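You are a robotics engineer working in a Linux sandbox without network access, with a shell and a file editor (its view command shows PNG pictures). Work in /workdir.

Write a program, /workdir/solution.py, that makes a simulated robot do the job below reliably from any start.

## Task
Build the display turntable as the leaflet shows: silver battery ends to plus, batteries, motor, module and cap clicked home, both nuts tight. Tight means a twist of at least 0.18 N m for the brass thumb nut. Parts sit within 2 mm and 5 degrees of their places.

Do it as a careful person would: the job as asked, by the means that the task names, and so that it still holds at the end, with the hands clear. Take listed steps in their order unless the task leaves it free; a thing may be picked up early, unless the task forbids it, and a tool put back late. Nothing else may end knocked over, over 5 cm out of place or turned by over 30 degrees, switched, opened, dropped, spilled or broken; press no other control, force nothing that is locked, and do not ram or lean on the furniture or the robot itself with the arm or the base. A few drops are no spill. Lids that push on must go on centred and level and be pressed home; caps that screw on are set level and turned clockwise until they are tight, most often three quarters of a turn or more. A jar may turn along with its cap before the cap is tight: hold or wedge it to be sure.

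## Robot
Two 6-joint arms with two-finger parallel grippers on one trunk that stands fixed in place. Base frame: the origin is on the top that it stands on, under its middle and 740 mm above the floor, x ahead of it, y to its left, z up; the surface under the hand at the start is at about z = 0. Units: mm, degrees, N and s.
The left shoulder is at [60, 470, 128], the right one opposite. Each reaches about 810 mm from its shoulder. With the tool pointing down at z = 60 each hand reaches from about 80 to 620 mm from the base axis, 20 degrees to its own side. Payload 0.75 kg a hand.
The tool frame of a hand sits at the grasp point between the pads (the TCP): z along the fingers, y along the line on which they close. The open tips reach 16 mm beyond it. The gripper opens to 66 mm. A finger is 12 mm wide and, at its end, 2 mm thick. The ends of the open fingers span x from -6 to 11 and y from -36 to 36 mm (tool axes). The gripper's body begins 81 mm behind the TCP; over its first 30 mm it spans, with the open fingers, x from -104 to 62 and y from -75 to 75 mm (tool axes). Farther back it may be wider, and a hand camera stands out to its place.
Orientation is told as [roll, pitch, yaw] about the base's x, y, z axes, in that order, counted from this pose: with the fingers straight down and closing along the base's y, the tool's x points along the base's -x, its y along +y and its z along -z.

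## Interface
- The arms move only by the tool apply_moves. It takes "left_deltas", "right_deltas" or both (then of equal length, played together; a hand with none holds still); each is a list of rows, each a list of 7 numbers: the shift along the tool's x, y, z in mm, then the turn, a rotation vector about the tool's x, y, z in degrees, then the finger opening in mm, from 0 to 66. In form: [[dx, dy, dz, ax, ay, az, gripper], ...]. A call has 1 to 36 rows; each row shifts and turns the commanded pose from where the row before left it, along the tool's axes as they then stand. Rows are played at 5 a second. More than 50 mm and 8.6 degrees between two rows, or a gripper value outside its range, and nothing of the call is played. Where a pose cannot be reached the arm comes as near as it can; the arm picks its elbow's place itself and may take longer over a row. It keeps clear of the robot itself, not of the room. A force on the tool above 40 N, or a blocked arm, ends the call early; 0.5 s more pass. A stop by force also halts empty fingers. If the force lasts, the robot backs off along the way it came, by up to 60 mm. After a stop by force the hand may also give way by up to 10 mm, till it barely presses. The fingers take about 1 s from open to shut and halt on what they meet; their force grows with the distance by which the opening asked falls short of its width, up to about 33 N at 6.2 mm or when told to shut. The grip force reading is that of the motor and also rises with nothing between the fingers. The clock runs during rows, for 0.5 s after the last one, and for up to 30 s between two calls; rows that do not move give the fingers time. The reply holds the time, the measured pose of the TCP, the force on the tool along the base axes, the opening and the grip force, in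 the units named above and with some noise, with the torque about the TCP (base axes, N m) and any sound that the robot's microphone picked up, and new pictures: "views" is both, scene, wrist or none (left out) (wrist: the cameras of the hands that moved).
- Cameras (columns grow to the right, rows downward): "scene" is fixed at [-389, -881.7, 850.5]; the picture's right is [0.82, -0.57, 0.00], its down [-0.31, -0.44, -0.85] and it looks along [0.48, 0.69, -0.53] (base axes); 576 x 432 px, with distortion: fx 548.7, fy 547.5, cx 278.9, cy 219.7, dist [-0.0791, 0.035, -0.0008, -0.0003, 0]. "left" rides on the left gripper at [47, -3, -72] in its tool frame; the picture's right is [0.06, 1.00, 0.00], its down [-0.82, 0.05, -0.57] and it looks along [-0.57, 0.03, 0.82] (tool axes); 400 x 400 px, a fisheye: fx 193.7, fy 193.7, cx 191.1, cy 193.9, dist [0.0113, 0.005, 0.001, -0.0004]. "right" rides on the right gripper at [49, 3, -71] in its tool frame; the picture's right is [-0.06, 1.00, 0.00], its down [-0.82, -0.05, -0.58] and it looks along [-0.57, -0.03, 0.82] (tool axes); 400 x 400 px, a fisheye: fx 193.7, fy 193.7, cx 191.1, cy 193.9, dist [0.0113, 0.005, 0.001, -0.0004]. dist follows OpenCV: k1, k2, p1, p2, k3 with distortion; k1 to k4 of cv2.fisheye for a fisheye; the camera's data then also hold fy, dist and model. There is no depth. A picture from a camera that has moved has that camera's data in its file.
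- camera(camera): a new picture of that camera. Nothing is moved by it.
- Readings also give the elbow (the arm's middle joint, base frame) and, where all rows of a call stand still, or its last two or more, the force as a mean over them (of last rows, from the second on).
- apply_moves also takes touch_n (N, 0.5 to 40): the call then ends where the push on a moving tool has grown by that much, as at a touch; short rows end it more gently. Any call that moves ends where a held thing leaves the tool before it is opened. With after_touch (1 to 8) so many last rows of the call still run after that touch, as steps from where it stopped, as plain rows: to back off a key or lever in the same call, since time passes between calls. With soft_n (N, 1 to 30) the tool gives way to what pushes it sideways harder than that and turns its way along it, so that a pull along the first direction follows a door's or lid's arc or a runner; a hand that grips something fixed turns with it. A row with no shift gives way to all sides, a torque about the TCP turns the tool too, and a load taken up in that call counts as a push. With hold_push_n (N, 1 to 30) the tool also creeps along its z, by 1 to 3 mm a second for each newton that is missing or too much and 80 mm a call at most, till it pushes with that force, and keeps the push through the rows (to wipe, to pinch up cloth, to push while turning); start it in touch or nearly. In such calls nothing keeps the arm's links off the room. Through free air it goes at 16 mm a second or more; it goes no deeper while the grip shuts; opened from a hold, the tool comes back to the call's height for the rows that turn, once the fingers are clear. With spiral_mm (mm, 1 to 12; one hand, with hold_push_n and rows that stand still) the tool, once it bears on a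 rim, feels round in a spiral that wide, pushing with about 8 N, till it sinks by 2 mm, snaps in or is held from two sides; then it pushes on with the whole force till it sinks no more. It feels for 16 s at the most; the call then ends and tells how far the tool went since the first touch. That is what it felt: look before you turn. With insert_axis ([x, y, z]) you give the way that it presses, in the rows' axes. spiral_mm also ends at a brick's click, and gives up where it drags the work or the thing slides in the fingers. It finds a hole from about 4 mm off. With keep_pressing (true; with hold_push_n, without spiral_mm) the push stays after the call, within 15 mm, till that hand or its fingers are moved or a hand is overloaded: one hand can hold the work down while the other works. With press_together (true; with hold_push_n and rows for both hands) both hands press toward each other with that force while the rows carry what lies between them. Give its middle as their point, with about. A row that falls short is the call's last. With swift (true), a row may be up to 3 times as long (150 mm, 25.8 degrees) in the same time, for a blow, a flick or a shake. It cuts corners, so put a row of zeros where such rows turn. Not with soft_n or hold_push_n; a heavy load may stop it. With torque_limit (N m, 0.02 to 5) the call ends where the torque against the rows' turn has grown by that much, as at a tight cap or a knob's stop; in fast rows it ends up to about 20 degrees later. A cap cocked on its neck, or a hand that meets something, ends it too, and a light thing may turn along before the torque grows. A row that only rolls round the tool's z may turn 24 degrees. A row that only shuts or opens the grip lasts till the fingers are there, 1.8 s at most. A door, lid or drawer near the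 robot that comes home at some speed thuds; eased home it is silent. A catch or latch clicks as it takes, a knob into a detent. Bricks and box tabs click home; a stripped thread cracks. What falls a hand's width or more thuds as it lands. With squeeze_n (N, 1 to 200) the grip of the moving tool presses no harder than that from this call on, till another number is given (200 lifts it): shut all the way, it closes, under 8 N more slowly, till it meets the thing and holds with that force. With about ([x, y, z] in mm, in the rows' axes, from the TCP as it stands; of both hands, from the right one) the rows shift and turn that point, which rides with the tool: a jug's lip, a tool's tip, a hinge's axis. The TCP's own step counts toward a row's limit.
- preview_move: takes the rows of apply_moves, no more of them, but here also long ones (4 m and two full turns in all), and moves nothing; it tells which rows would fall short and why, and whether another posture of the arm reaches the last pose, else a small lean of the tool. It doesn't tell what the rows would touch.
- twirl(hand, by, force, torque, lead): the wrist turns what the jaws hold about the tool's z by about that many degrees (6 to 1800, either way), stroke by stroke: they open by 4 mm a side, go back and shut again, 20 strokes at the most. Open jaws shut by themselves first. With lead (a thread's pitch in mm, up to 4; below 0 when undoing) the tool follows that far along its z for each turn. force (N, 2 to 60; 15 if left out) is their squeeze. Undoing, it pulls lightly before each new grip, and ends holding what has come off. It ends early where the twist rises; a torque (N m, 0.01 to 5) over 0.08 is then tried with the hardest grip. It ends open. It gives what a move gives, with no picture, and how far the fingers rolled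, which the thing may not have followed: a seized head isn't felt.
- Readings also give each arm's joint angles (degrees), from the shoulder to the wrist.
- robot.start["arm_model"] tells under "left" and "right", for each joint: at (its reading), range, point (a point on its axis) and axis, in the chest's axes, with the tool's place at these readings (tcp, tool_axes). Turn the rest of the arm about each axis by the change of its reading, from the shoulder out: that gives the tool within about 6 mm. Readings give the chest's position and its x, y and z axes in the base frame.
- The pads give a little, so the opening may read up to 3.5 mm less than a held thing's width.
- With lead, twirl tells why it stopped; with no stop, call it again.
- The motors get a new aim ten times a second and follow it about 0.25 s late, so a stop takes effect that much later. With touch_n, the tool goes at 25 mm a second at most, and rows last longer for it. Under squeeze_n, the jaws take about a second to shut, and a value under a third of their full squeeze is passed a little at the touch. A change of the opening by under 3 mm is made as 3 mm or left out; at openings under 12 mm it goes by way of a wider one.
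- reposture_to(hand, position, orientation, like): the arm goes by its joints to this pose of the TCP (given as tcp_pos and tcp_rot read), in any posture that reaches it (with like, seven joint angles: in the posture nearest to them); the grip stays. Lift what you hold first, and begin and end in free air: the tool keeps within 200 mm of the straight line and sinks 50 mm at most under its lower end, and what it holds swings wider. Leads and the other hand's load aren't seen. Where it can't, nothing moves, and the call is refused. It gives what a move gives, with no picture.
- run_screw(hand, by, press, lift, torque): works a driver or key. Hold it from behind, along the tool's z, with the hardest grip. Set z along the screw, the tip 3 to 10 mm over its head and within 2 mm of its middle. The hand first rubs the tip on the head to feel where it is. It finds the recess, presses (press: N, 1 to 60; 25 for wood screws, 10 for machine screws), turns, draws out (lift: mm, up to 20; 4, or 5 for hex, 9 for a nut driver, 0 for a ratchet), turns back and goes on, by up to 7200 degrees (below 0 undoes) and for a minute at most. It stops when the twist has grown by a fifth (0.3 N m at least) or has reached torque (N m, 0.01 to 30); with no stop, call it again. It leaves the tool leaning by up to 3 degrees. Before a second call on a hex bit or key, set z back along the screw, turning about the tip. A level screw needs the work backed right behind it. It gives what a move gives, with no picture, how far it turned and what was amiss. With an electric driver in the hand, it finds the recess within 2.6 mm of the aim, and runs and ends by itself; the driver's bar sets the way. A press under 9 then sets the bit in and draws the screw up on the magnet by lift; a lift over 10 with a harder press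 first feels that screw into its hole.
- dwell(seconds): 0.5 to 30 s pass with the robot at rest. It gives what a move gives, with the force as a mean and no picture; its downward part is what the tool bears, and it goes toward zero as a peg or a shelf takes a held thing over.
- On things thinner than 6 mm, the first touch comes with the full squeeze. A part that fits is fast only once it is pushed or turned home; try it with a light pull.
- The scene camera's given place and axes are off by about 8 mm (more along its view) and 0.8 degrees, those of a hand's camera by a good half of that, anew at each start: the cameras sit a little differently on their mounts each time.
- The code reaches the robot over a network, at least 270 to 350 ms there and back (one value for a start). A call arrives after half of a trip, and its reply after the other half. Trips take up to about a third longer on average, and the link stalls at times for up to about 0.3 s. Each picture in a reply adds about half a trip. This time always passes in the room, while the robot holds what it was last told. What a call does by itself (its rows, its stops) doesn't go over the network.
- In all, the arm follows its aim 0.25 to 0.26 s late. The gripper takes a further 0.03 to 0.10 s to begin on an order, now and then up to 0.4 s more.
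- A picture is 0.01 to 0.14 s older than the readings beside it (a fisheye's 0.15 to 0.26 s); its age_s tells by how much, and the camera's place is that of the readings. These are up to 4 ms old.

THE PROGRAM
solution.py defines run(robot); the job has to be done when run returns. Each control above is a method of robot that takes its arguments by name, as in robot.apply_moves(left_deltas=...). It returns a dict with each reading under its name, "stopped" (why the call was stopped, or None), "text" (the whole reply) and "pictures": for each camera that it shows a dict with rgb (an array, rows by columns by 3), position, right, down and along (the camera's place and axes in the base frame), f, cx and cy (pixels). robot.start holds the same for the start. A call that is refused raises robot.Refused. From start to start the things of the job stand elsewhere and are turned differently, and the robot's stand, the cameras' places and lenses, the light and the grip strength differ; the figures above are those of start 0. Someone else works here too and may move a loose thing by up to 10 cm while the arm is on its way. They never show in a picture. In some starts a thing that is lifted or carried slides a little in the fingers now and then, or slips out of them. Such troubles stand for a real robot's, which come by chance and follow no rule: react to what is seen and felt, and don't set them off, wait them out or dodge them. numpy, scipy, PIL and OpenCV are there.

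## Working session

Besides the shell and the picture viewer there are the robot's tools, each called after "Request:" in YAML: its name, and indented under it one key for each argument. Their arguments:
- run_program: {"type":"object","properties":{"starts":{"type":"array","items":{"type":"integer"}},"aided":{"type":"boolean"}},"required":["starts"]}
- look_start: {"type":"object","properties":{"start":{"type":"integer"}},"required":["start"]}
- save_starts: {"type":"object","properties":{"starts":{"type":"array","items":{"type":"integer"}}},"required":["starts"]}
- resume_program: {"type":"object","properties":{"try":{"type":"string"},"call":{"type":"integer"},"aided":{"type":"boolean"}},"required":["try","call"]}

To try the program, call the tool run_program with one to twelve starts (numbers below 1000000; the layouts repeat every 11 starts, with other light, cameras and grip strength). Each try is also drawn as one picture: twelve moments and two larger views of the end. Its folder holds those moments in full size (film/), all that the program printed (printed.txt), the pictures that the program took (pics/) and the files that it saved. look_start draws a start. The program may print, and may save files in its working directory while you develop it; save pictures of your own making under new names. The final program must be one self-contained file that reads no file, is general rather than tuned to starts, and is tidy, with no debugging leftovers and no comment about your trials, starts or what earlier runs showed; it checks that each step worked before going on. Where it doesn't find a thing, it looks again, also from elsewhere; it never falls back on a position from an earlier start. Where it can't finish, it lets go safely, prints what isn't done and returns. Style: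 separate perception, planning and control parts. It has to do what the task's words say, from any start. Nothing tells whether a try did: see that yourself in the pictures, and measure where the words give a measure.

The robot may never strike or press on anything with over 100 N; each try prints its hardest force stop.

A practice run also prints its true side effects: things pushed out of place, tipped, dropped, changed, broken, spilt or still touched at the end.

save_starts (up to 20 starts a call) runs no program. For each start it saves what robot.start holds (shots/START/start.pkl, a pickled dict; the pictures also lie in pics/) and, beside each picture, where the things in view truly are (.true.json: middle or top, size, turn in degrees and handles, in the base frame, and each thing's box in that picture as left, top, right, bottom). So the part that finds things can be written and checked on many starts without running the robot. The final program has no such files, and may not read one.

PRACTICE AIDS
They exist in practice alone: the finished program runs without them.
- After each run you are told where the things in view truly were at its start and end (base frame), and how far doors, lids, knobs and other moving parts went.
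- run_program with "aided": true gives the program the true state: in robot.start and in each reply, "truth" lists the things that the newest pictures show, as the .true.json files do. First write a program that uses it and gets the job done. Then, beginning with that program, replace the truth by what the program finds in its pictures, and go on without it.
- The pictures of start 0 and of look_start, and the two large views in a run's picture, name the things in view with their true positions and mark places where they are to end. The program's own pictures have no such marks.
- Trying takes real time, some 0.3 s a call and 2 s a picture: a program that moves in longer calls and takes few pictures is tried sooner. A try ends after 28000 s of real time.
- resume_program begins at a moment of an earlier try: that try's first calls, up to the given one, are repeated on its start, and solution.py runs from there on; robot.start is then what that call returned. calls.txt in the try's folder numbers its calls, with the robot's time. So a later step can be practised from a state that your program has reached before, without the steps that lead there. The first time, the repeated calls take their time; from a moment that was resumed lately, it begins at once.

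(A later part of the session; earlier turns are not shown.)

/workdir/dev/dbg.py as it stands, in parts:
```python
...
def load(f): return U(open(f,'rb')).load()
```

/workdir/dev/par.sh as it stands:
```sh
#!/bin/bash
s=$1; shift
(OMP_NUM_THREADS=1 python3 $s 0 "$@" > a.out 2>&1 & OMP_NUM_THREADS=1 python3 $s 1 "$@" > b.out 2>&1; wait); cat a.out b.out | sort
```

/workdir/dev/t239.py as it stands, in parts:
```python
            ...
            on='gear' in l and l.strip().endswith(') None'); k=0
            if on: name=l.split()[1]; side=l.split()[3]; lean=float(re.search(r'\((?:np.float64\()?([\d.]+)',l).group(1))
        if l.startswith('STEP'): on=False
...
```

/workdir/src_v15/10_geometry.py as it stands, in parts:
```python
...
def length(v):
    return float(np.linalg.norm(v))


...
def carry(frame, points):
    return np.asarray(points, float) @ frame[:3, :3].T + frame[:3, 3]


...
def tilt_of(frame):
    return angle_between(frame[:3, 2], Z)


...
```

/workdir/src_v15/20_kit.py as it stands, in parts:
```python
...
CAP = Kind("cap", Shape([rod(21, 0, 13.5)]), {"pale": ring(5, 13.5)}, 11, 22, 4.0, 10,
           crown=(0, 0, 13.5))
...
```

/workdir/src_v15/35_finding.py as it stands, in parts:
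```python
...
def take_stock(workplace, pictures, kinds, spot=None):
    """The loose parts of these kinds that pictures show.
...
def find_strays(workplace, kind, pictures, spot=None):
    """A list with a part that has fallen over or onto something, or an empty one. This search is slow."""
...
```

```bash
cd /workdir/dev; f() { sed -n "/^STEP $2 /,/^STEP $(($2+1)) /p" ../runs/046_start$1/out.txt | grep -v "glide\|  push" | sed 's/np.float64//g; s/array//g' | cut -c1-${3:-170}; }; f 106 4 | grep -v "inhand\|chassis" | head -50; echo; f 112 8 | head -40
```

```text
STEP 4 white gear call 205 sim 477.70 wall 377.25 cpu 31.75
  inspect right [('blue gear', [247.2, -222.5, 9.8], 0, (0.74)), ('white gear', [260.0, -298.8, 8.2], 6, (0.59))]
PLAN white gear right 4.00 (14.0, 13) None
  track [-0.35  3.8  -0.22  0.43  0.31  0.  ] 0.45 0.45 129
  track [-0.3  -0.62  0.01  0.11 -0.09  0.  ] 0.40 0.40 103
  miss [-0.27 -0.94  0.41] [0.78 1.06 3.16]
  closed 11.50 [0.21 1.28 6.48]
  SLID [-0.05  1.07  4.19 -0.01  0.01  0.03]
    pic 225 held [ 3.1   0.39 18.5 ] tilt 1.00 w 11.50 [([338.0, 74.0, 113.0], 5)] 
    pic 226 held [ 3.1   0.39 18.5 ] tilt 1.16 w 11.50 [([338.0, 76.0, 95.0], 5)] 
  at [ 0.59  1.21 19.57]
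  at [ 0.65  1.02 19.45]
  at [ 0.18  1.09 19.6 ]
    pic 262 held [ 3.1   0.39 18.5 ] tilt 0.39 w 11.50 [([336.0, 74.0, 88.0], 6)] 
  at [ 0.08  0.82 19.94]
  down 19.46 
    pic 276 held [ 3.1   0.39 18.5 ] tilt 0.43 w 11.50 [([336.0, 74.0, 89.0], 6)] 
  at [ 0.13  1.19 19.49]
  at [ 0.21  0.4  19.62]
  down 19.53 
    pic 299 held [ 3.1   0.39 18.5 ] tilt 0.33 w 11.50 [([336.0, 75.0, 90.0], 7)] 
  at [ 0.63  1.51 19.29]
  at [ 0.57  1.11 19.42]
  at [ 0.09  0.99 19.27]
  down 19.58 
    pic 335 held [ 3.1   0.39 18.5 ] tilt 0.35 w 11.50 [([337.0, 72.0, 90.0], 7)] 
  at [ 0.51  1.05 19.71]
  at [-0.13  0.7  19.78]
  down 19.69 
    pic 357 held [ 3.1   0.39 18.5 ] tilt 0.43 w 11.50 [([337.0, 75.0, 89.0], 7)] 
  at [-0.06  0.86 19.38]
  down 19.40 
    pic 373 held [ 3.1   0.39 18.5 ] tilt 0.12 w 11.50 [([337.0, 74.0, 88.0], 7)] 
  at [ 1.02  0.33 33.46]
  down 19.47 
    pic 389 held [ 3.1   0.39 18.5 ] tilt 0.36 w 11.50 [([335.0, 74.0, 88.0], 7)] 
  at [ 1.17  0.67 19.63]
  at [ 0.82  1.32 19.54]
  at [ 0.15  0.33 31.35]
  down 19.07 
TROUBLE the white gear does not go into its place
    pic 426 held [ 3.1   0.39 18.5 ] tilt 1.00 w 11.50 [([187.0, -21.0, 34.0], 7)] 
  inspect left [('white gear', [178.3, -26.3, 1.4], 0, (0.7)), ('nut', [271.6, -50.7, 10.3], 0, (0.79)), ('ball', [234.0, 27.9, 10.0], 0, (0.47))]
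PLAN white gear left 0.00 (0.0, 13) None
  track [-0.17  0.07  0.09 -0.58 -0.02 -0.  ] 0.72 0.72 129
  track [-0.11 -0.08 -0.19 -0.73  0.03  0.  ] 0.58 0.58 101
  miss [-0.46 -0.34  0.34] [-0.81  1.45  2.12]
  closed 12.50 [ 0.66 -2.24  3.76]
    pic 454 held [ 1.45 -0.09 21.7 ] tilt 0.78 w 12.50 [([334.0, 67.0, 93.0], 1)] ERR left white gear| -0.20 -0.67 -0.27 -0.48 -0.51
  at [-0.24 -0.33 16.48]

STEP 8 top plate call 472 sim 872.50 wall 620.93 cpu 44.38
  inspect left [('top plate', [418.6, 283.5, 10.7], 0, (0.7))]
PLAN top plate left 0.83 (7.0, 40) None
  track [ 0.21 -0.59 -0.93  0.15 -0.1   0.02] 0.67 0.67 345
  track [ 0.15 -0.27 -0.1   0.09 -0.03  0.05] 0.62 0.62 264
  miss [-0.18 -0.06 -0.01] [ 0.97 -0.51  2.65]
  closed 38.10 [-0.78  0.52  4.71]
  inhand [-0.03  0.05 -6.97 -0.48  0.58 -0.07] 0.14 0.63
  inhand [-0.05  0.03 -6.99 -0.45  0.62 -0.11] 0.15 0.63
  SLID [-0.05  0.03 -6.99 -0.45  0.62 -0.11]
    pic 491 held [ 3.06 -0.03 27.98] tilt 0.92 w 38.10 [([365.0, 12.0, 154.0], 1)] ERR left top plate| -0.49 0.70 -0.59 0.84 0.14
  !! 492 ['stopped in row 4 (left hand): the held thing left the tool; the commanded pose is now the measured one'] [359.57   9.03 159.96] 0.00
TROUBLE the left arm stopped: stopped in row 4 (left hand): the held thing left the tool; the commanded pose is now the measured one
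LOST top plate [359.57   9.03 159.96] [3.09 1.09 0.  ]
  strays [([357.0, 7.0, 15.0], 0, (0.4)), ([355.0, 11.0, 55.0], 15, (0.36)), ([355.0, 11.0, 56.0], 16, (0.36))]
  inspect left []
  strays [([357.0, 8.0, 15.0], 0, (0.42)), ([356.0, 7.0, 14.0], 3, (0.37)), ([356.0, 15.0, 38.0], 23, (0.36))]
PLAN top plate left inf False None
TROUBLE no way to grip the top plate is free
  inspect left []
  strays [([360.0, 12.0, 46.0], 18, (0.37)), ([357.0, 13.0, 41.0], 22, (0.36)), ([361.0, 10.0, 50.0], 16, (0.35))]
PLAN top plate left inf False None
TROUBLE no way to grip the top plate is free
  inspect left []
  strays [([357.0, 9.0, 69.0], 0, (0.73)), ([357.0, 9.0, 69.0], 0, (0.73)), ([357.0, 9.0, 69.0], 0, (0.73))]
PLAN top plate left 1.02 (7.0, 40) None
  track [-0.05 -0.09  0.09  0.05  0.21 -0.16] 0.68 0.68 330
  track [ 0.1  -0.24  0.02 -0.02  0.03  0.02] 0.64 0.64 234
  miss [-0.09  0.81 -0.59] [-2.58  3.02  1.21]
  closed 39.30 [ 1.87 -3.74  4.98]
  inhand [-0.05 -0.06  0.11 -0.    0.02 -0.05] 0.67 0.66
    pic 516 held [ 2.6  -0.05 20.23] tilt 0.03 w 39.30 [([361.0, 11.0, 146.0], 0)] ERR left top plate| 0.35 0.40 -0.09 0.17 0.50
  at [ 0.06  0.25 15.81]
  down 0.19 
  seated [-0.63  0.03  0.15  0.24 -0.32 -0.06] 0.72 1.00 728
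STEP 9 nut call 554 sim 1165.30 wall 1043.19 cpu 327.05
```

```bash
cd /workdir/dev; f() { sed -n "/^STEP $2 /,/^STEP $(($2+1)) /p" ../runs/046_start$1/out.txt | grep -v "glide\|  push" | sed 's/np.float64//g; s/array//g' | cut -c1-${3:-170}; }; f 109 11 | grep -v "inhand\|chassis" | head -36; echo; f 104 11 | head -22; echo;  f 110 1 | head -16; echo; f 106 7 | grep -v "inhand\|chassis\|  at" | head -28
```

```text
STEP 11 ball call 674 sim 1421.90 wall 1081.16 cpu 70.07
  inspect right [('ball', [230.7, 103.5, 10.4], 0, (0.55)), ('ball', [269.6, 101.5, 9.0], 0, (0.46))]
PLAN ball right 4.14 (14.0, 14) None
  track [-0.51 -0.66  0.01  0.   -0.   -0.  ] 0.51 0.51 32
  track [-1.75 -1.24 -0.01  0.   -0.   -0.  ] 0.43 0.30 32
  miss [ 1.3   0.48 -1.19] [ 0.   -1.58  1.91]
  closed 12.30 [ -2.22 -11.63   0.84]
    pic 691 held [ 3.53  0.37 17.18] tilt 0.17 w 12.30 [([364.0, -36.0, 106.0], 8)] ERR right ball| -1.03 -2.47 0.48 2.66 0.35
  at [0.25 0.08 5.87]
  down 5.54 
    pic 702 held [ 3.53  0.37 17.18] tilt 0.28 w 12.30 [([367.0, -37.0, 105.0], 9)] ERR right ball| -1.80 -2.47 0.93 2.85 1.10
  at [0.52 0.09 5.53]
  down 5.40 
    pic 713 held [ 3.53  0.37 17.18] tilt 0.48 w 12.30 [([360.0, -36.0, 110.0], 9)] ERR right ball| 0.58 -2.34 0.93 2.41 0.05
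  at [-1.17 -1.13  5.75]
  at [-0.64 -1.59  5.68]
  at [ 0.32 -0.81  5.73]
  down 5.60 
    pic 739 held [ 3.53  0.37 17.18] tilt 0.86 w 12.30 [([364.0, -47.0, 111.0], 8)] ERR right ball| 0.80 3.85 0.24 3.93 -0.22
  at [0.89 0.84 5.87]
  at [0.41 0.16 6.21]
  down 6.09 
    pic 770 held [ 3.53  0.37 17.18] tilt 0.37 w 12.30 [([359.0, -36.0, 101.0], 8)] 
  at [ 1.75 -0.32  5.73]
  at [ 1.09 -0.11  6.18]
  at [1.17 0.46 6.13]
    pic 800 held [ 3.53  0.37 17.18] tilt 0.48 w 12.30 [([366.0, -45.0, 112.0], 8)] ERR right ball| -0.26 2.89 -0.01 2.86 0.50
  at [ 0.11 -0.25  5.55]
  down 5.39 
    pic 814 held [ 3.53  0.37 17.18] tilt 0.52 w 12.30 [([370.0, -39.0, 102.0], 9)] 
  at [ 0.24 -0.01  5.71]
  down 5.27 
    pic 824 held [ 3.53  0.37 17.18] tilt 0.35 w 12.30 [([363.0, -37.0, 102.0], 9)] ERR right ball| -2.93 -1.19 0.14 2.91 1.23
  at [-0.31 -0.33  5.72]
  down 5.20 
TROUBLE the ball does not go into its place

STEP 11 ball call 1019 sim 1713.00 wall 1213.97 cpu 56.33
  inspect right [('ball', [256.7, 56.1, 12.1], 0, (0.36))]
PLAN ball right 4.68 (14.0, 14) None
  track [ 0.8   1.65  0.02 -0.    0.   -0.  ] 0.50 0.50 32
  track [-2.16 -0.54 -0.01  0.   -0.   -0.  ] 0.43 0.20 32
  miss [-0.07 -0.07 -1.92] [ 0.24 -0.3   2.29]
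  closed 12.40 [-1.97 -7.99  1.04]
    pic 1037 held [ 2.68  0.12 17.37] tilt 0.34 w 12.40 [([414.0, 11.0, 103.0], 7)] ERR right ball| 0.48 0.72 0.33 -0.87 -0.06
  chassis [ 0.29 -0.16  0.04 -0.03 -0.06 -0.38] 0.60 210
  at [ 0.09 -0.56  6.04]
  down 5.12 
    pic 1052 held [ 2.68  0.12 17.37] tilt 0.31 w 12.40 [([413.0, 7.0, 111.0], 7)] ERR right ball| 0.75 1.38 0.97 -1.57 0.04
  chassis [-0.26  0.04  0.11 -0.01 -0.07 -0.02] 0.61 219
  at [ 0.01 -0.32  5.14]
  down 5.04 
TROUBLE the ball cannot be put there as it is held
    pic 1068 held [ 2.68  0.12 17.37] tilt 1.04 w 12.40 [([192.0, 21.0, 39.0], 7)] 
  inspect right [('ball', [187.6, 16.2, 0.6], 0, (0.54))]
PLAN ball right 4.03 (14.0, 14) None
  track [-0.15  0.7  -0.01 -0.   -0.   -0.  ] 0.56 0.56 32
  track [ 0.04  0.14 -0.05 -0.    0.   -0.  ] 0.47 0.47 32
  miss [-0.05  0.36  0.19] [0.09 1.59 2.64]

STEP 1 battery call 110 sim 294.90 wall 265.12 cpu 31.23
  inspect left [('battery', [203.8, 522.4, -1.0], 0, (0.65))]
PLAN battery left 24.53 (28.0, 49.5) (([115., 165.,   0.]), 0.0)
  track [-0.1  -0.31  0.08 -0.   -0.03  0.55] 0.66 0.66 106
  track [-0.07 -0.18  0.06 -0.    0.04  0.13] 0.69 0.69 106
  miss [-0.4  -0.09 -0.41] [0.47 1.81 4.06]
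  closed 0.00 [0.17 0.42 3.38]
TROUBLE the fingers missed the battery
  inspect left [('battery', [230.2, 536.1, -1.1], 0, (0.6))]
PLAN battery left 2.46 (13.0, 14) None
  track [-0.3   0.24 -0.   -0.   -0.01  0.11] 0.68 0.68 119
  track [ 0.08  0.15  0.14  0.   -0.08  0.15] 0.63 0.63 119
  miss [ 0.01  0.34 -0.97] [0.86 0.76 2.68]
  closed 12.90 [-1.23 -0.22  3.16]
  inhand [ 0.19  0.14  0.19  0.04 -1.55  0.18] 0.49 0.53
    pic 253 held [-0.95  0.05 19.31] tilt 0.67 w 12.90 [([293.0, 170.0, 68.0], 1)] 

STEP 7 red gear call 639 sim 1176.40 wall 873.18 cpu 47.24
  inspect right [('red gear', [391.7, -248.0, 9.3], 0, (0.54)), ('cap', [485.6, -247.8, 8.9], 0, (0.56))]
  strays [([392.0, -248.0, 10.0], 9, (0.54)), ([392.0, -248.0, 10.0], 9, (0.54)), ([392.0, -248.0, 9.0], 5, (0.53))]
PLAN red gear right 5.00 (0.0, 14) (([163.,   0.,   0.]), 0.0)
  track [-0.36  0.6   0.02 -0.13  0.04 -0.  ] 0.52 0.52 176
  track [-0.45 -0.17 -0.29  0.2  -0.34 -0.  ] 0.48 0.48 149
  miss [-0.59  0.04  0.58] [ 0.03 -0.23  2.09]
  closed 12.80 [-0.14 -0.72  3.55]
    pic 656 held [ 0.2   0.21 32.15] tilt 1.10 w 12.80 [([172.0, 4.0, 64.0], 0)] 
  inspect left [('red gear', [165.1, 0.4, -0.8], 0, (0.67)), ('ball', [233.9, 27.8, 10.7], 0, (0.5))]
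PLAN red gear left 0.00 (0.0, 14) None
  track [ 0.06  0.05 -0.31  0.14  0.44 -0.  ] 0.58 0.58 178
  track [ 0.19 -1.69 -0.32 -0.28 -0.36 -0.  ] 0.45 0.45 145
  miss [-2.14 -0.25  0.05] [-0.07 -0.01  2.28]
  track [ 0.07  0.11 -0.14 -0.01  0.04 -0.  ] 0.43 0.43 147
  miss [-0.18 -0.27 -1.65] [0.18 0.57 2.34]
  closed 12.50 [ 1.35 -3.94  3.74]
    pic 699 held [-0.99  0.07 29.92] tilt 0.17 w 12.50 [([358.0, 110.0, 126.0], 0)] 
  down 10.98 
    pic 713 held [-0.99  0.07 29.92] tilt 0.39 w 12.50 [([359.0, 114.0, 131.0], 0)] 
  down 11.09 
    pic 726 held [-0.99  0.07 29.92] tilt 0.20 w 12.50 [([359.0, 112.0, 129.0], 0)] 
  down 10.80 
    pic 740 held [-0.99  0.07 29.92] tilt 0.15 w 12.50 [([359.0, 113.0, 129.0], 0)] 
  down 10.89 
    pic 754 held [-0.99  0.07 29.92] tilt 0.26 w 12.50 [([361.0, 113.0, 128.0], 0)] 
  down 10.79 
    pic 768 held [-0.99  0.07 29.92] tilt 0.18 w 12.50 [([359.0, 112.0, 129.0], 0)] 
```

```bash
cd /workdir/dev; sed -n "/^STEP 11 /,/^STEP 12 /p" ../runs/046_start109/out.txt | grep -A14 "pic 691" | cut -c1-130; sed -n "/^STEP 11 /,/^STEP 12 /p" ../runs/046_start104/out.txt | grep -A14 "pic 1037" | cut -c1-130;  sed -n "/^STEP 11 /,/^STEP 12 /p" ../runs/046_start109/out.txt | tail -22 | cut -c1-130
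```

```text
    pic 691 held [ 3.53  0.37 17.18] tilt 0.17 w 12.30 [([364.0, -36.0, 106.0], 8)] ERR right ball| -1.03 -2.47 0.48 2.66 0.35
  chassis [ 0.35  0.14  0.4  -0.01  0.06  0.1 ] 0.60 229
     glide [-1.74 -0.74 15.52] [-0.4   0.39 -0.09] [-2.1 -2.   0.5] 0 
     glide [-0.81  0.18 14.42] [-0.3   0.37 -0.09] [-1.8 -1.2  2.2] 0 
     glide [ 0.1   0.14 11.13] [-0.39  0.39 -0.  ] [-1.4 -1.6  1.5] 0 
     glide [ 1.32  1.33 11.48] [-0.04  0.11 -0.07] [1.3 0.3 1.3] 1.35 
     glide [0.09 0.07 6.7 ] [-0.22  0.24 -0.17] [1.3 2.7 2.2] 0 
     glide [0.09 0.07 6.4 ] [-0.22  0.24 -0.17] [1.5 2.2 2.7] 0.18 
     glide [0.25 0.08 5.87] [-0.15  0.13 -0.2 ] [0.5 1.3 2.5] 0.14 
  at [0.25 0.08 5.87]
     glide [0.82 0.82 5.54] [ 0.03 -0.01 -0.24] [1.8 2.7 5.7] 0.47 
  down 5.54 
    pic 702 held [ 3.53  0.37 17.18] tilt 0.28 w 12.30 [([367.0, -37.0, 105.0], 9)] ERR right ball| -1.80 -2.47 0.93 2.85 1.10
  chassis [ 0.12 -0.05  0.31 -0.03  0.05  0.06] 0.59 230
     glide [ 0.21  0.14 18.84] [ 0.23 -0.04 -0.24] [1.1 2.  2.7] 0.69 
    pic 1037 held [ 2.68  0.12 17.37] tilt 0.34 w 12.40 [([414.0, 11.0, 103.0], 7)] ERR right ball| 0.48 0.72 0.33 -0.87 -0.06
  chassis [ 0.29 -0.16  0.04 -0.03 -0.06 -0.38] 0.60 210
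     glide [-0.25  0.53 19.94] [ 0.02 -0.1   0.14] [ 9.  11.2  1.3] 1.54 
     glide [ 0.27  0.22 17.85] [ 0.11 -0.15  0.02] [ 7.7 12.4  2.2] 0.44 
     glide [ 0.49  0.19 15.74] [ 0.06 -0.23 -0.01] [ 8.2 11.6  1.9] 0 
     glide [-0.61 -1.17 10.41] [-0.15  0.   -0.01] [10.  13.6  1.5] 0 
     glide [ 0.05 -0.44  9.94] [ 0.02 -0.1  -0.02] [ 9.6 12.3  1.7] 0.52 
     glide [ 0.42 -0.13  8.15] [ 0.14 -0.28 -0.06] [8.3 9.7 0.2] 0 
     glide [ 0.09 -0.56  6.04] [ 0.06 -0.23 -0.07] [ 5.3  7.1 -0.2] 0 
  at [ 0.09 -0.56  6.04]
     glide [ 0.44 -0.12  6.26] [ 0.23 -0.33 -0.08] [8.2 8.5 1.5] 1.02 
     glide [ 0.36 -0.21  5.07] [ 0.32 -0.38 -0.09] [ 8.3 12.6  4. ] 0.63 
     glide [ 0.4  -0.17  5.09] [ 0.49 -0.48 -0.1 ] [7.8 9.6 4.4] 1.45 
     glide [ 0.51 -0.16  5.  ] [ 0.57 -0.54 -0.11] [7.1 9.7 4.9] 2.17 
     glide [ 0.57 -0.04  5.12] [ 0.7  -0.72 -0.14] [6.8 8.2 6. ] 3.08 
     glide [0.34 0.19 3.33] [-0.04 -0.11 -0.13] [-0.2  2.   2.8] 0 
     glide [0.5  0.2  1.42] [ 0.06 -0.15 -0.14] [-0.1  0.8  2.9] 0 
     glide [ 0.25  0.19 -0.68] [ 0.06 -0.16 -0.16] [0.3 2.  3.2] 0 
  track [-0.    0.31 -0.   -0.   -0.   -0.  ] 0.47 0.42 32
  miss [-0.48  0.34 -0.92] [0.54 1.01 2.94]
  closed 12.30 [0.09 3.17 3.04]
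    pic 866 held [ 1.89 -0.   18.95] tilt 1.22 w 12.30 [([362.0, -39.0, 116.0], 12)] ERR right ball| 0.05 0.91 0.19 -0.81 0.41
  chassis [ 0.22  0.33  0.15 -0.01  0.   -0.03] 0.67 246
     glide [-0.95 -1.09 17.13] [-0.33  0.39 -0.26] [-2.8 -1.4  2.2] 0 
     glide [-0.33 -0.6  14.53] [-0.33  0.39 -0.27] [-2.3 -2.5  1.5] 0 
     glide [ 0.1   0.38 11.93] [-0.33  0.39 -0.28] [-0.6 -2.8  1.2] 0 
     glide [ 0.71  1.33 10.69] [-0.11  0.16 -0.22] [1.4 1.8 2.2] 0 
     glide [0.6 0.9 8.5] [-0.2   0.21 -0.23] [1.4 2.3 2.6] 0 
     glide [0.31 0.59 5.9 ] [-0.2   0.2  -0.24] [0.9 2.3 2.2] 0 
  at [0.31 0.59 5.9 ]
     glide [0.12 0.08 3.4 ] [-0.2   0.2  -0.26] [0.9 1.3 2. ] 0 
     glide [0.25 0.31 3.29] [-0.11  0.15 -0.27] [0.7 1.4 4. ] 0.69 
     glide [0.7  1.15 2.97] [ 0.06  0.06 -0.27] [2.4 4.4 9.9] 1.17 
  down 2.97 
  chassis [-0.29 -0.07 -0.06  0.02  0.03  0.15] 0.68 575
  seated [-0.48 -1.38 -0.14  0.   -0.    0.  ] 0.41 1.21 64
STEP 12 ball call 881 sim 1795.20 wall 1340.39 cpu 84.74
```

```bash
cd /workdir/dev; cat > t245.py <<'E'
import glob,re,numpy as np
rows=[]
for f in sorted(sum((glob.glob(f'/workdir/runs/{r}*/out.txt') for r in ('038','039','040','041','043','045','046')),[])):
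    on=False
    for l in open(f):
        if l.startswith(('PLAN','STEP')): on=l.startswith('PLAN ball') and l.strip().endswith(') None'); lean=on and float(re.search(r'\((?:np.float64\()?([\d.]+)',l).group(1))
        if not on: continue
        if l.startswith('    pic'): hz=float(re.search(r'held \[(.*?)\]',l).group(1).split()[2])
        if l.startswith('  down'): rows.append([lean,hz,float(l.split()[1]),0])
        if l.startswith('NOT SEATED'): rows[-1][3]=1; print(f[-22:],rows[-1])
R=np.array(rows); print(len(R))
for lo,hi in ((0,3),(3,10),(10,17),(17,50)):
    S=R[(R[:,0]>=lo)&(R[:,0]<hi)]; print(lo,len(S),'held',S[:,1].mean().round(1),S[:,1].std().round(1),'down',np.percentile(S[:,2],[0,10,50,90,100]).round(1),'sum',(S[:,1]+S[:,2]).mean().round(1),(S[:,1]+S[:,2]).std().round(1), (S[:,2]>4.5).sum())
E
python3 t245.py
```

```text
230/workdir/dev/t245.py:13: RuntimeWarning: Mean of empty slice.
  S=R[(R[:,0]>=lo)&(R[:,0]<hi)]; print(lo,len(S),'held',S[:,1].mean().round(1),S[:,1].std().round(1),'down',np.percentile(S[:,2],[0,10,50,90,100]).round(1),'sum',(S[:,1]+S[:,2]).mean().round(1),(S[:,1]+S[:,2]).std().round(1), (S[:,2]>4.5).sum())
numpy/_core/_methods.py:144: RuntimeWarning: invalid value encountered in scalar divide
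  ret = ret.dtype.type(ret / rcount)
numpy/_core/_methods.py:222: RuntimeWarning: Degrees of freedom <= 0 for slice
  ret = _var(a, axis=axis, dtype=dtype, out=out, ddof=ddof,
numpy/_core/_methods.py:180: RuntimeWarning: invalid value encountered in divide
  arrmean = um.true_divide(arrmean, div, out=arrmean,
numpy/_core/_methods.py:214: RuntimeWarning: invalid value encountered in scalar divide
  ret = ret.dtype.type(ret / rcount)
Traceback (most recent call last):
  File "/workdir/dev/t245.py", line 13, in <module>
    S=R[(R[:,0]>=lo)&(R[:,0]<hi)]; print(lo,len(S),'held',S[:,1].mean().round(1),S[:,1].std().round(1),'down',np.percentile(S[:,2],[0,10,50,90,100]).round(1),'sum',(S[:,1]+S[:,2]).mean().round(1),(S[:,1]+S[:,2]).std().round(1), (S[:,2]>4.5).sum())
                                                                                                              ~~~~~~~~~~~~~^^^^^^^^^^^^^^^^^^^^^^^^^
IndexError: index -1 is out of bounds for axis 0 with size 0
```

```bash
cd /workdir/dev; sed -i 's/((0,3),(3,10),(10,17),(17,50))/((0,10),(10,17),(17,50))/' t245.py; python3 t245.py 2>&1 | head -5; cd ../runs; cat 038*/out.txt 039*/out.txt 04*/out.txt | grep -a -A40 "^PLAN ball" | grep -a "^  seated" | wc -l
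```

```text
230
0 168 held 19.6 0.6 down [0.6 1.5 2.5 4.  6. ] sum 22.2 0.8 12
10 58 held 19.8 1.3 down [1.  2.  2.9 5.4 6.2] sum 23.0 1.0 11
17 4 held 21.1 0.8 down [1.2 1.3 1.9 2.7 3. ] sum 23.1 0.5 0
196
```

```bash
cd /workdir/dev; cat > t246.py <<'E'
import glob,re,numpy as np
for f in sorted(sum((glob.glob(f'/workdir/runs/{r}*/out.txt') for r in ('038','039','040','041','043','045','046')),[])):
    on=False; D=[]
    for l in open(f):
        if l.startswith(('PLAN','STEP')):
            if on and len(D)>1: print(f[-21:-8],name,D)
            on=l.startswith('PLAN') and 'gear' in l and l.strip().endswith(') None'); name=l.split()[1:6]; name=' '.join(name[:1]+name[2:3]+name[4:5]); D=[]
        if on and l.startswith('  down'): D.append(round(float(l.split()[1])))
E
python3 t246.py | sort -k2,2 -s; sed -n "/^STEP 7 /,/^STEP 8 /p" ../runs/046_start106/out.txt | grep -A13 "pic 699" | cut -c1-130
```

```text
s/038_start33 blue right (13.0, [15, 15, 16, 0]
s/038_start35 blue right (6.0, [13, -1]
s/039_start52 blue left (0.0, [12, -2]
s/040_start57 blue right (6.0, [15, 0]
s/041_start75 blue left (13.0, [14, -1]
s/041_start78 blue left (13.0, [15, 15, 16, 15, 16, 16, 0]
s/043_start80 blue right (0.0, [14, -1]
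s/043_start90 blue right (6.0, [14, 14, 14, -1]
/046_start105 blue right (0.0, [14, -1]
/046_start112 blue right (7.0, [15, 14, 0]
s/038_start36 red right (7.0, [14, -1]
s/039_start45 red left (0.0, [13, 13, 13, 13, 12, 12, 13, 13]
s/039_start45 red left (0.0, [9, 9, -4]
s/039_start48 red right (14.0, [16, 16, 17, 1]
s/039_start49 red right (6.0, [14, 14, 15, 0]
s/039_start50 red right (0.0, [16, 0]
s/041_start69 red right (6.0, [14, 0]
s/043_start79 red right (7.0, [16, 0]
s/045_start92 red right (13.0, [16, 15, 16, 15, 16, 1]
s/045_start93 red right (6.0, [17, 16, 18, 18, 2]
s/045_start98 red right (0.0, [16, 0]
/046_start104 red right (6.0, [15, 0]
/046_start106 red left (0.0, [11, 11, 11, 11, 11, 11, 11, 11]
/046_start113 red right (6.0, [14, 14, 15, 14, -1]
s/038_start33 white right (13.0, [14, -1]
s/038_start34 white right (13.0, [14, 14, 15, 14, 15, -1]
s/038_start35 white right (0.0, [15, -1]
s/038_start40 white right (20.0, [13, 15, 14, -1]
s/039_start51 white right (13.0, [14, 0]
s/039_start53 white right (14.0, [21, -2]
s/040_start64 white right (14.0, [14, 0]
s/041_start73 white right (21.0, [15, 2]
s/041_start74 white right (14.0, [14, -1]
s/041_start77 white right (14.0, [14, 0]
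s/041_start78 white right (14.0, [15, 16, 16, 16, 16, 0]
s/043_start84 white right (21.0, [14, 15, 14, 0]
s/043_start86 white right (13.0, [14, 15, 16, 16, 15, 0]
s/043_start89 white right (14.0, [16, 15, 16, 16, 15, 9, 8, 6]
/045_start101 white right (0.0, [15, 15, 15, 16, 16, 15, 15, 15]
/045_start101 white right (0.0, [15, 0]
s/045_start94 white right (0.0, [13, -1]
s/045_start95 white right (21.0, [14, 16, 16, 0]
/046_start106 white right (14.0, [19, 20, 20, 20, 19, 19, 19]
/046_start110 white right (14.0, [14, 0]
s/038_start35 yellow right (0.0, [14, 0]
s/039_start49 yellow right (7.0, [15, 0]
s/040_start63 yellow left (6.0, [14, -1]
s/041_start68 yellow right (0.0, [14, 0]
s/041_start75 yellow left (0.0, [14, 14, 14, 15, -1]
s/043_start80 yellow right (0.0, [15, 14, 15, 0]
s/043_start90 yellow right (0.0, [14, 14, 14, 0]
/045_start100 yellow left (7.0, [13, -1]
s/045_start98 yellow right (0.0, [14, 0]
/046_start103 yellow right (0.0, [14, 14, -1]
/046_start106 yellow right (13.0, [14, 14, 0]
/046_start110 yellow left (0.0, [14, 15, 1]
    pic 699 held [-0.99  0.07 29.92] tilt 0.17 w 12.50 [([358.0, 110.0, 126.0], 0)] 
  chassis [ 0.01 -0.16  0.18 -0.02  0.03  0.02] 0.60 350
     glide [-1.47 -0.79 27.89] [ 0.16 -0.09 -0.14] [ 0.8 -1.   2. ] 0 
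     glide [-0.89 -1.34 27.18] [-0.12 -0.23 -0.23] [ 1.2 -2.2  2.5] 0.29 
     glide [ 0.55 -1.18 25.58] [-0.19 -0.3  -0.12] [ 0.2 -1.4  2.3] 0 
     glide [-0.19  0.14 22.38] [ 0.02 -0.23 -0.21] [ 1.5 -1.   3. ] 0 
     glide [-0.08 -0.22 20.18] [-0.12 -0.24 -0.2 ] [ 0.9 -1.9  2.7] 0 
     glide [-0.18 -0.02 18.88] [-0.12 -0.24 -0.2 ] [ 0.7 -0.6  3.3] 0 
     glide [-0.24  0.06 17.48] [-0.19 -0.31 -0.19] [ 1.7 -1.7  2.6] 0 
  at [-0.24  0.06 17.48]
     glide [-0.14 -0.03 15.38] [-0.19 -0.31 -0.18] [ 1.  -1.5  2.8] 0 
     glide [-0.57  0.52 13.09] [-0.12 -0.24 -0.17] [ 1.  -0.7  2.9] 0 
     glide [-0.67  0.73 11.09] [-0.11 -0.24 -0.17] [-0.6  1.2  3.9] 0 
     glide [-0.63  0.59 10.98] [-0.18 -0.32 -0.16] [-1.   0.2  6.2] 0.70 
```

```bash
cd /workdir/dev; cat > t247.py <<'E'
from dbg import *
import sys,lib; lib.log=lambda *a:None
for run,n,w,ps,t,more in load('capcases%s.pkl'%sys.argv[1]):
    if t['tilt']<5 and n%3: continue
    if run[:3]=='040' and run[-2:] in('62','64') or run[9:]=='70' or (run[9:] in ('78','74','99') and n%2): continue
    c=np.array(t['centre'],float)+(w.chassis[:3,3]-np.round((w.chassis[:3,3]-(13,10,0))/50)*50-(13,10,0))*(1,1,0)
    same=[p for p in take_stock(w,ps,[CAP],c) if p.kind is CAP and length((p.middle-c)[:2])<30]
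    s=max(same,key=lambda p:p.score,default=None); sc=s.score if s else 0
    if sc<0.55: same+=[p for p in find_strays(w,CAP,ps,c+(2,-2,3)) if p.score>sc+0.06*(sc>0.47)]
    b=max(same,key=lambda p:p.score,default=None)
    if b is None: print('NONE %03d'%t['tilt'],run,n); continue
    e=min(abs(tilt_of(b.pose)-t['tilt']),abs(180-tilt_of(b.pose)-t['tilt'])); d=carry(b.pose,6.75*Z)-c
    print('BAD ' if e>20 or length(d)>6 else 'meh ' if e>9 or length(d)>3.5 else 'ok  ','%03d'%t['tilt'],run[:3],run[9:],n,'tilt %d score %.2f (%.2f)'%(tilt_of(b.pose),b.score,sc),d.round(0),flush=True)
E
time ./par.sh t247.py > cap_old.txt; cut -c1-8 cap_old.txt | sort | uniq -c; grep -v ^ok cap_old.txt
```

```text
      5 BAD  000
      4 BAD  035
      1 BAD  036
      1 BAD  037
      5 BAD  085
      1 NONE 085
      1 NONE 090
      4 meh  000
      1 meh  034
      1 meh  047
      5 meh  085
      5 meh  090
     15 ok   000
      3 ok   035
      2 ok   037
      1 ok   038
      7 ok   085
     15 ok   090
      2 ok   180
BAD  000 038 40 951 tilt 0 score 0.60 (0.60) [-5. -3. -4.]
BAD  000 039 51 936 tilt 0 score 0.64 (0.64) [-4. -4. -2.]
BAD  000 039 53 990 tilt 0 score 0.74 (0.74) [ 4. -6. -2.]
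BAD  000 041 75 1254 tilt 0 score 0.56 (0.56) [13.  3.  0.]
BAD  000 041 75 1287 tilt 0 score 0.69 (0.69) [ 4. -5. -2.]
BAD  035 039 49 1238 tilt 35 score 0.55 (0.55) [-6.  3.  0.]
BAD  035 041 71 1463 tilt 37 score 0.57 (0.57) [-8.  1. -1.]
BAD  035 043 82 1017 tilt 36 score 0.64 (0.64) [-8.  2. -0.]
BAD  035 046 104 1242 tilt 33 score 0.57 (0.57) [-9.  2. -0.]
BAD  036 038 38 1064 tilt 35 score 0.63 (0.63) [-8.  2. -1.]
BAD  037 045 93 1376 tilt 37 score 0.61 (0.61) [-6.  1. -1.]
BAD  085 041 73 1154 tilt 84 score 0.51 (0.38) [-6. -3. -3.]
BAD  085 041 74 1666 tilt 145 score 0.46 (0.35) [ 7. -2. -2.]
BAD  085 041 74 1672 tilt 85 score 0.44 (0.43) [ 6. -3. -1.]
BAD  085 046 110 1110 tilt 66 score 0.38 (0.00) [16. 24. 98.]
BAD  085 046 110 1116 tilt 81 score 0.40 (0.37) [ 9. 69. -1.]
NONE 085 046_start110 1152
NONE 090 043_start88 1117
meh  000 038 34 1017 tilt 0 score 0.66 (0.66) [ 4. -2. -1.]
meh  000 041 78 1704 tilt 0 score 0.50 (0.50) [ 1. -1. -4.]
meh  000 043 85 1251 tilt 0 score 0.76 (0.76) [ 3. -1. -2.]
meh  000 046 111 1011 tilt 0 score 0.66 (0.66) [ 4. -2. -2.]
meh  034 046 112 968 tilt 32 score 0.64 (0.64) [-3. -2. -2.]
meh  047 041 72 1583 tilt 134 score 0.43 (0.40) [ 5.  1. -3.]
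meh  085 041 78 1286 tilt 85 score 0.43 (0.36) [ 1.  2. -4.]
meh  085 041 78 1430 tilt 84 score 0.50 (0.38) [ 2. -2. -4.]
meh  085 041 78 1632 tilt 84 score 0.62 (0.39) [ 1. -1. -3.]
meh  085 046 110 1102 tilt 106 score 0.37 (0.00) [4. 2. 0.]
meh  085 046 110 1106 tilt 75 score 0.38 (0.00) [ 3.  2. -1.]
meh  090 041 69 1644 tilt 105 score 0.58 (0.45) [-3.  1.  0.]
meh  090 041 77 1118 tilt 91 score 0.45 (0.00) [5. 3. 2.]
meh  090 043 88 1188 tilt 78 score 0.37 (0.00) [ 3.  1. -0.]
meh  090 045 99 1176 tilt 99 score 0.50 (0.00) [1. 1. 1.]
meh  090 046 110 1068 tilt 99 score 0.46 (0.38) [-1.  1. -1.]
real	1m58.117s
user	3m23.618s
sys	0m1.615s
```

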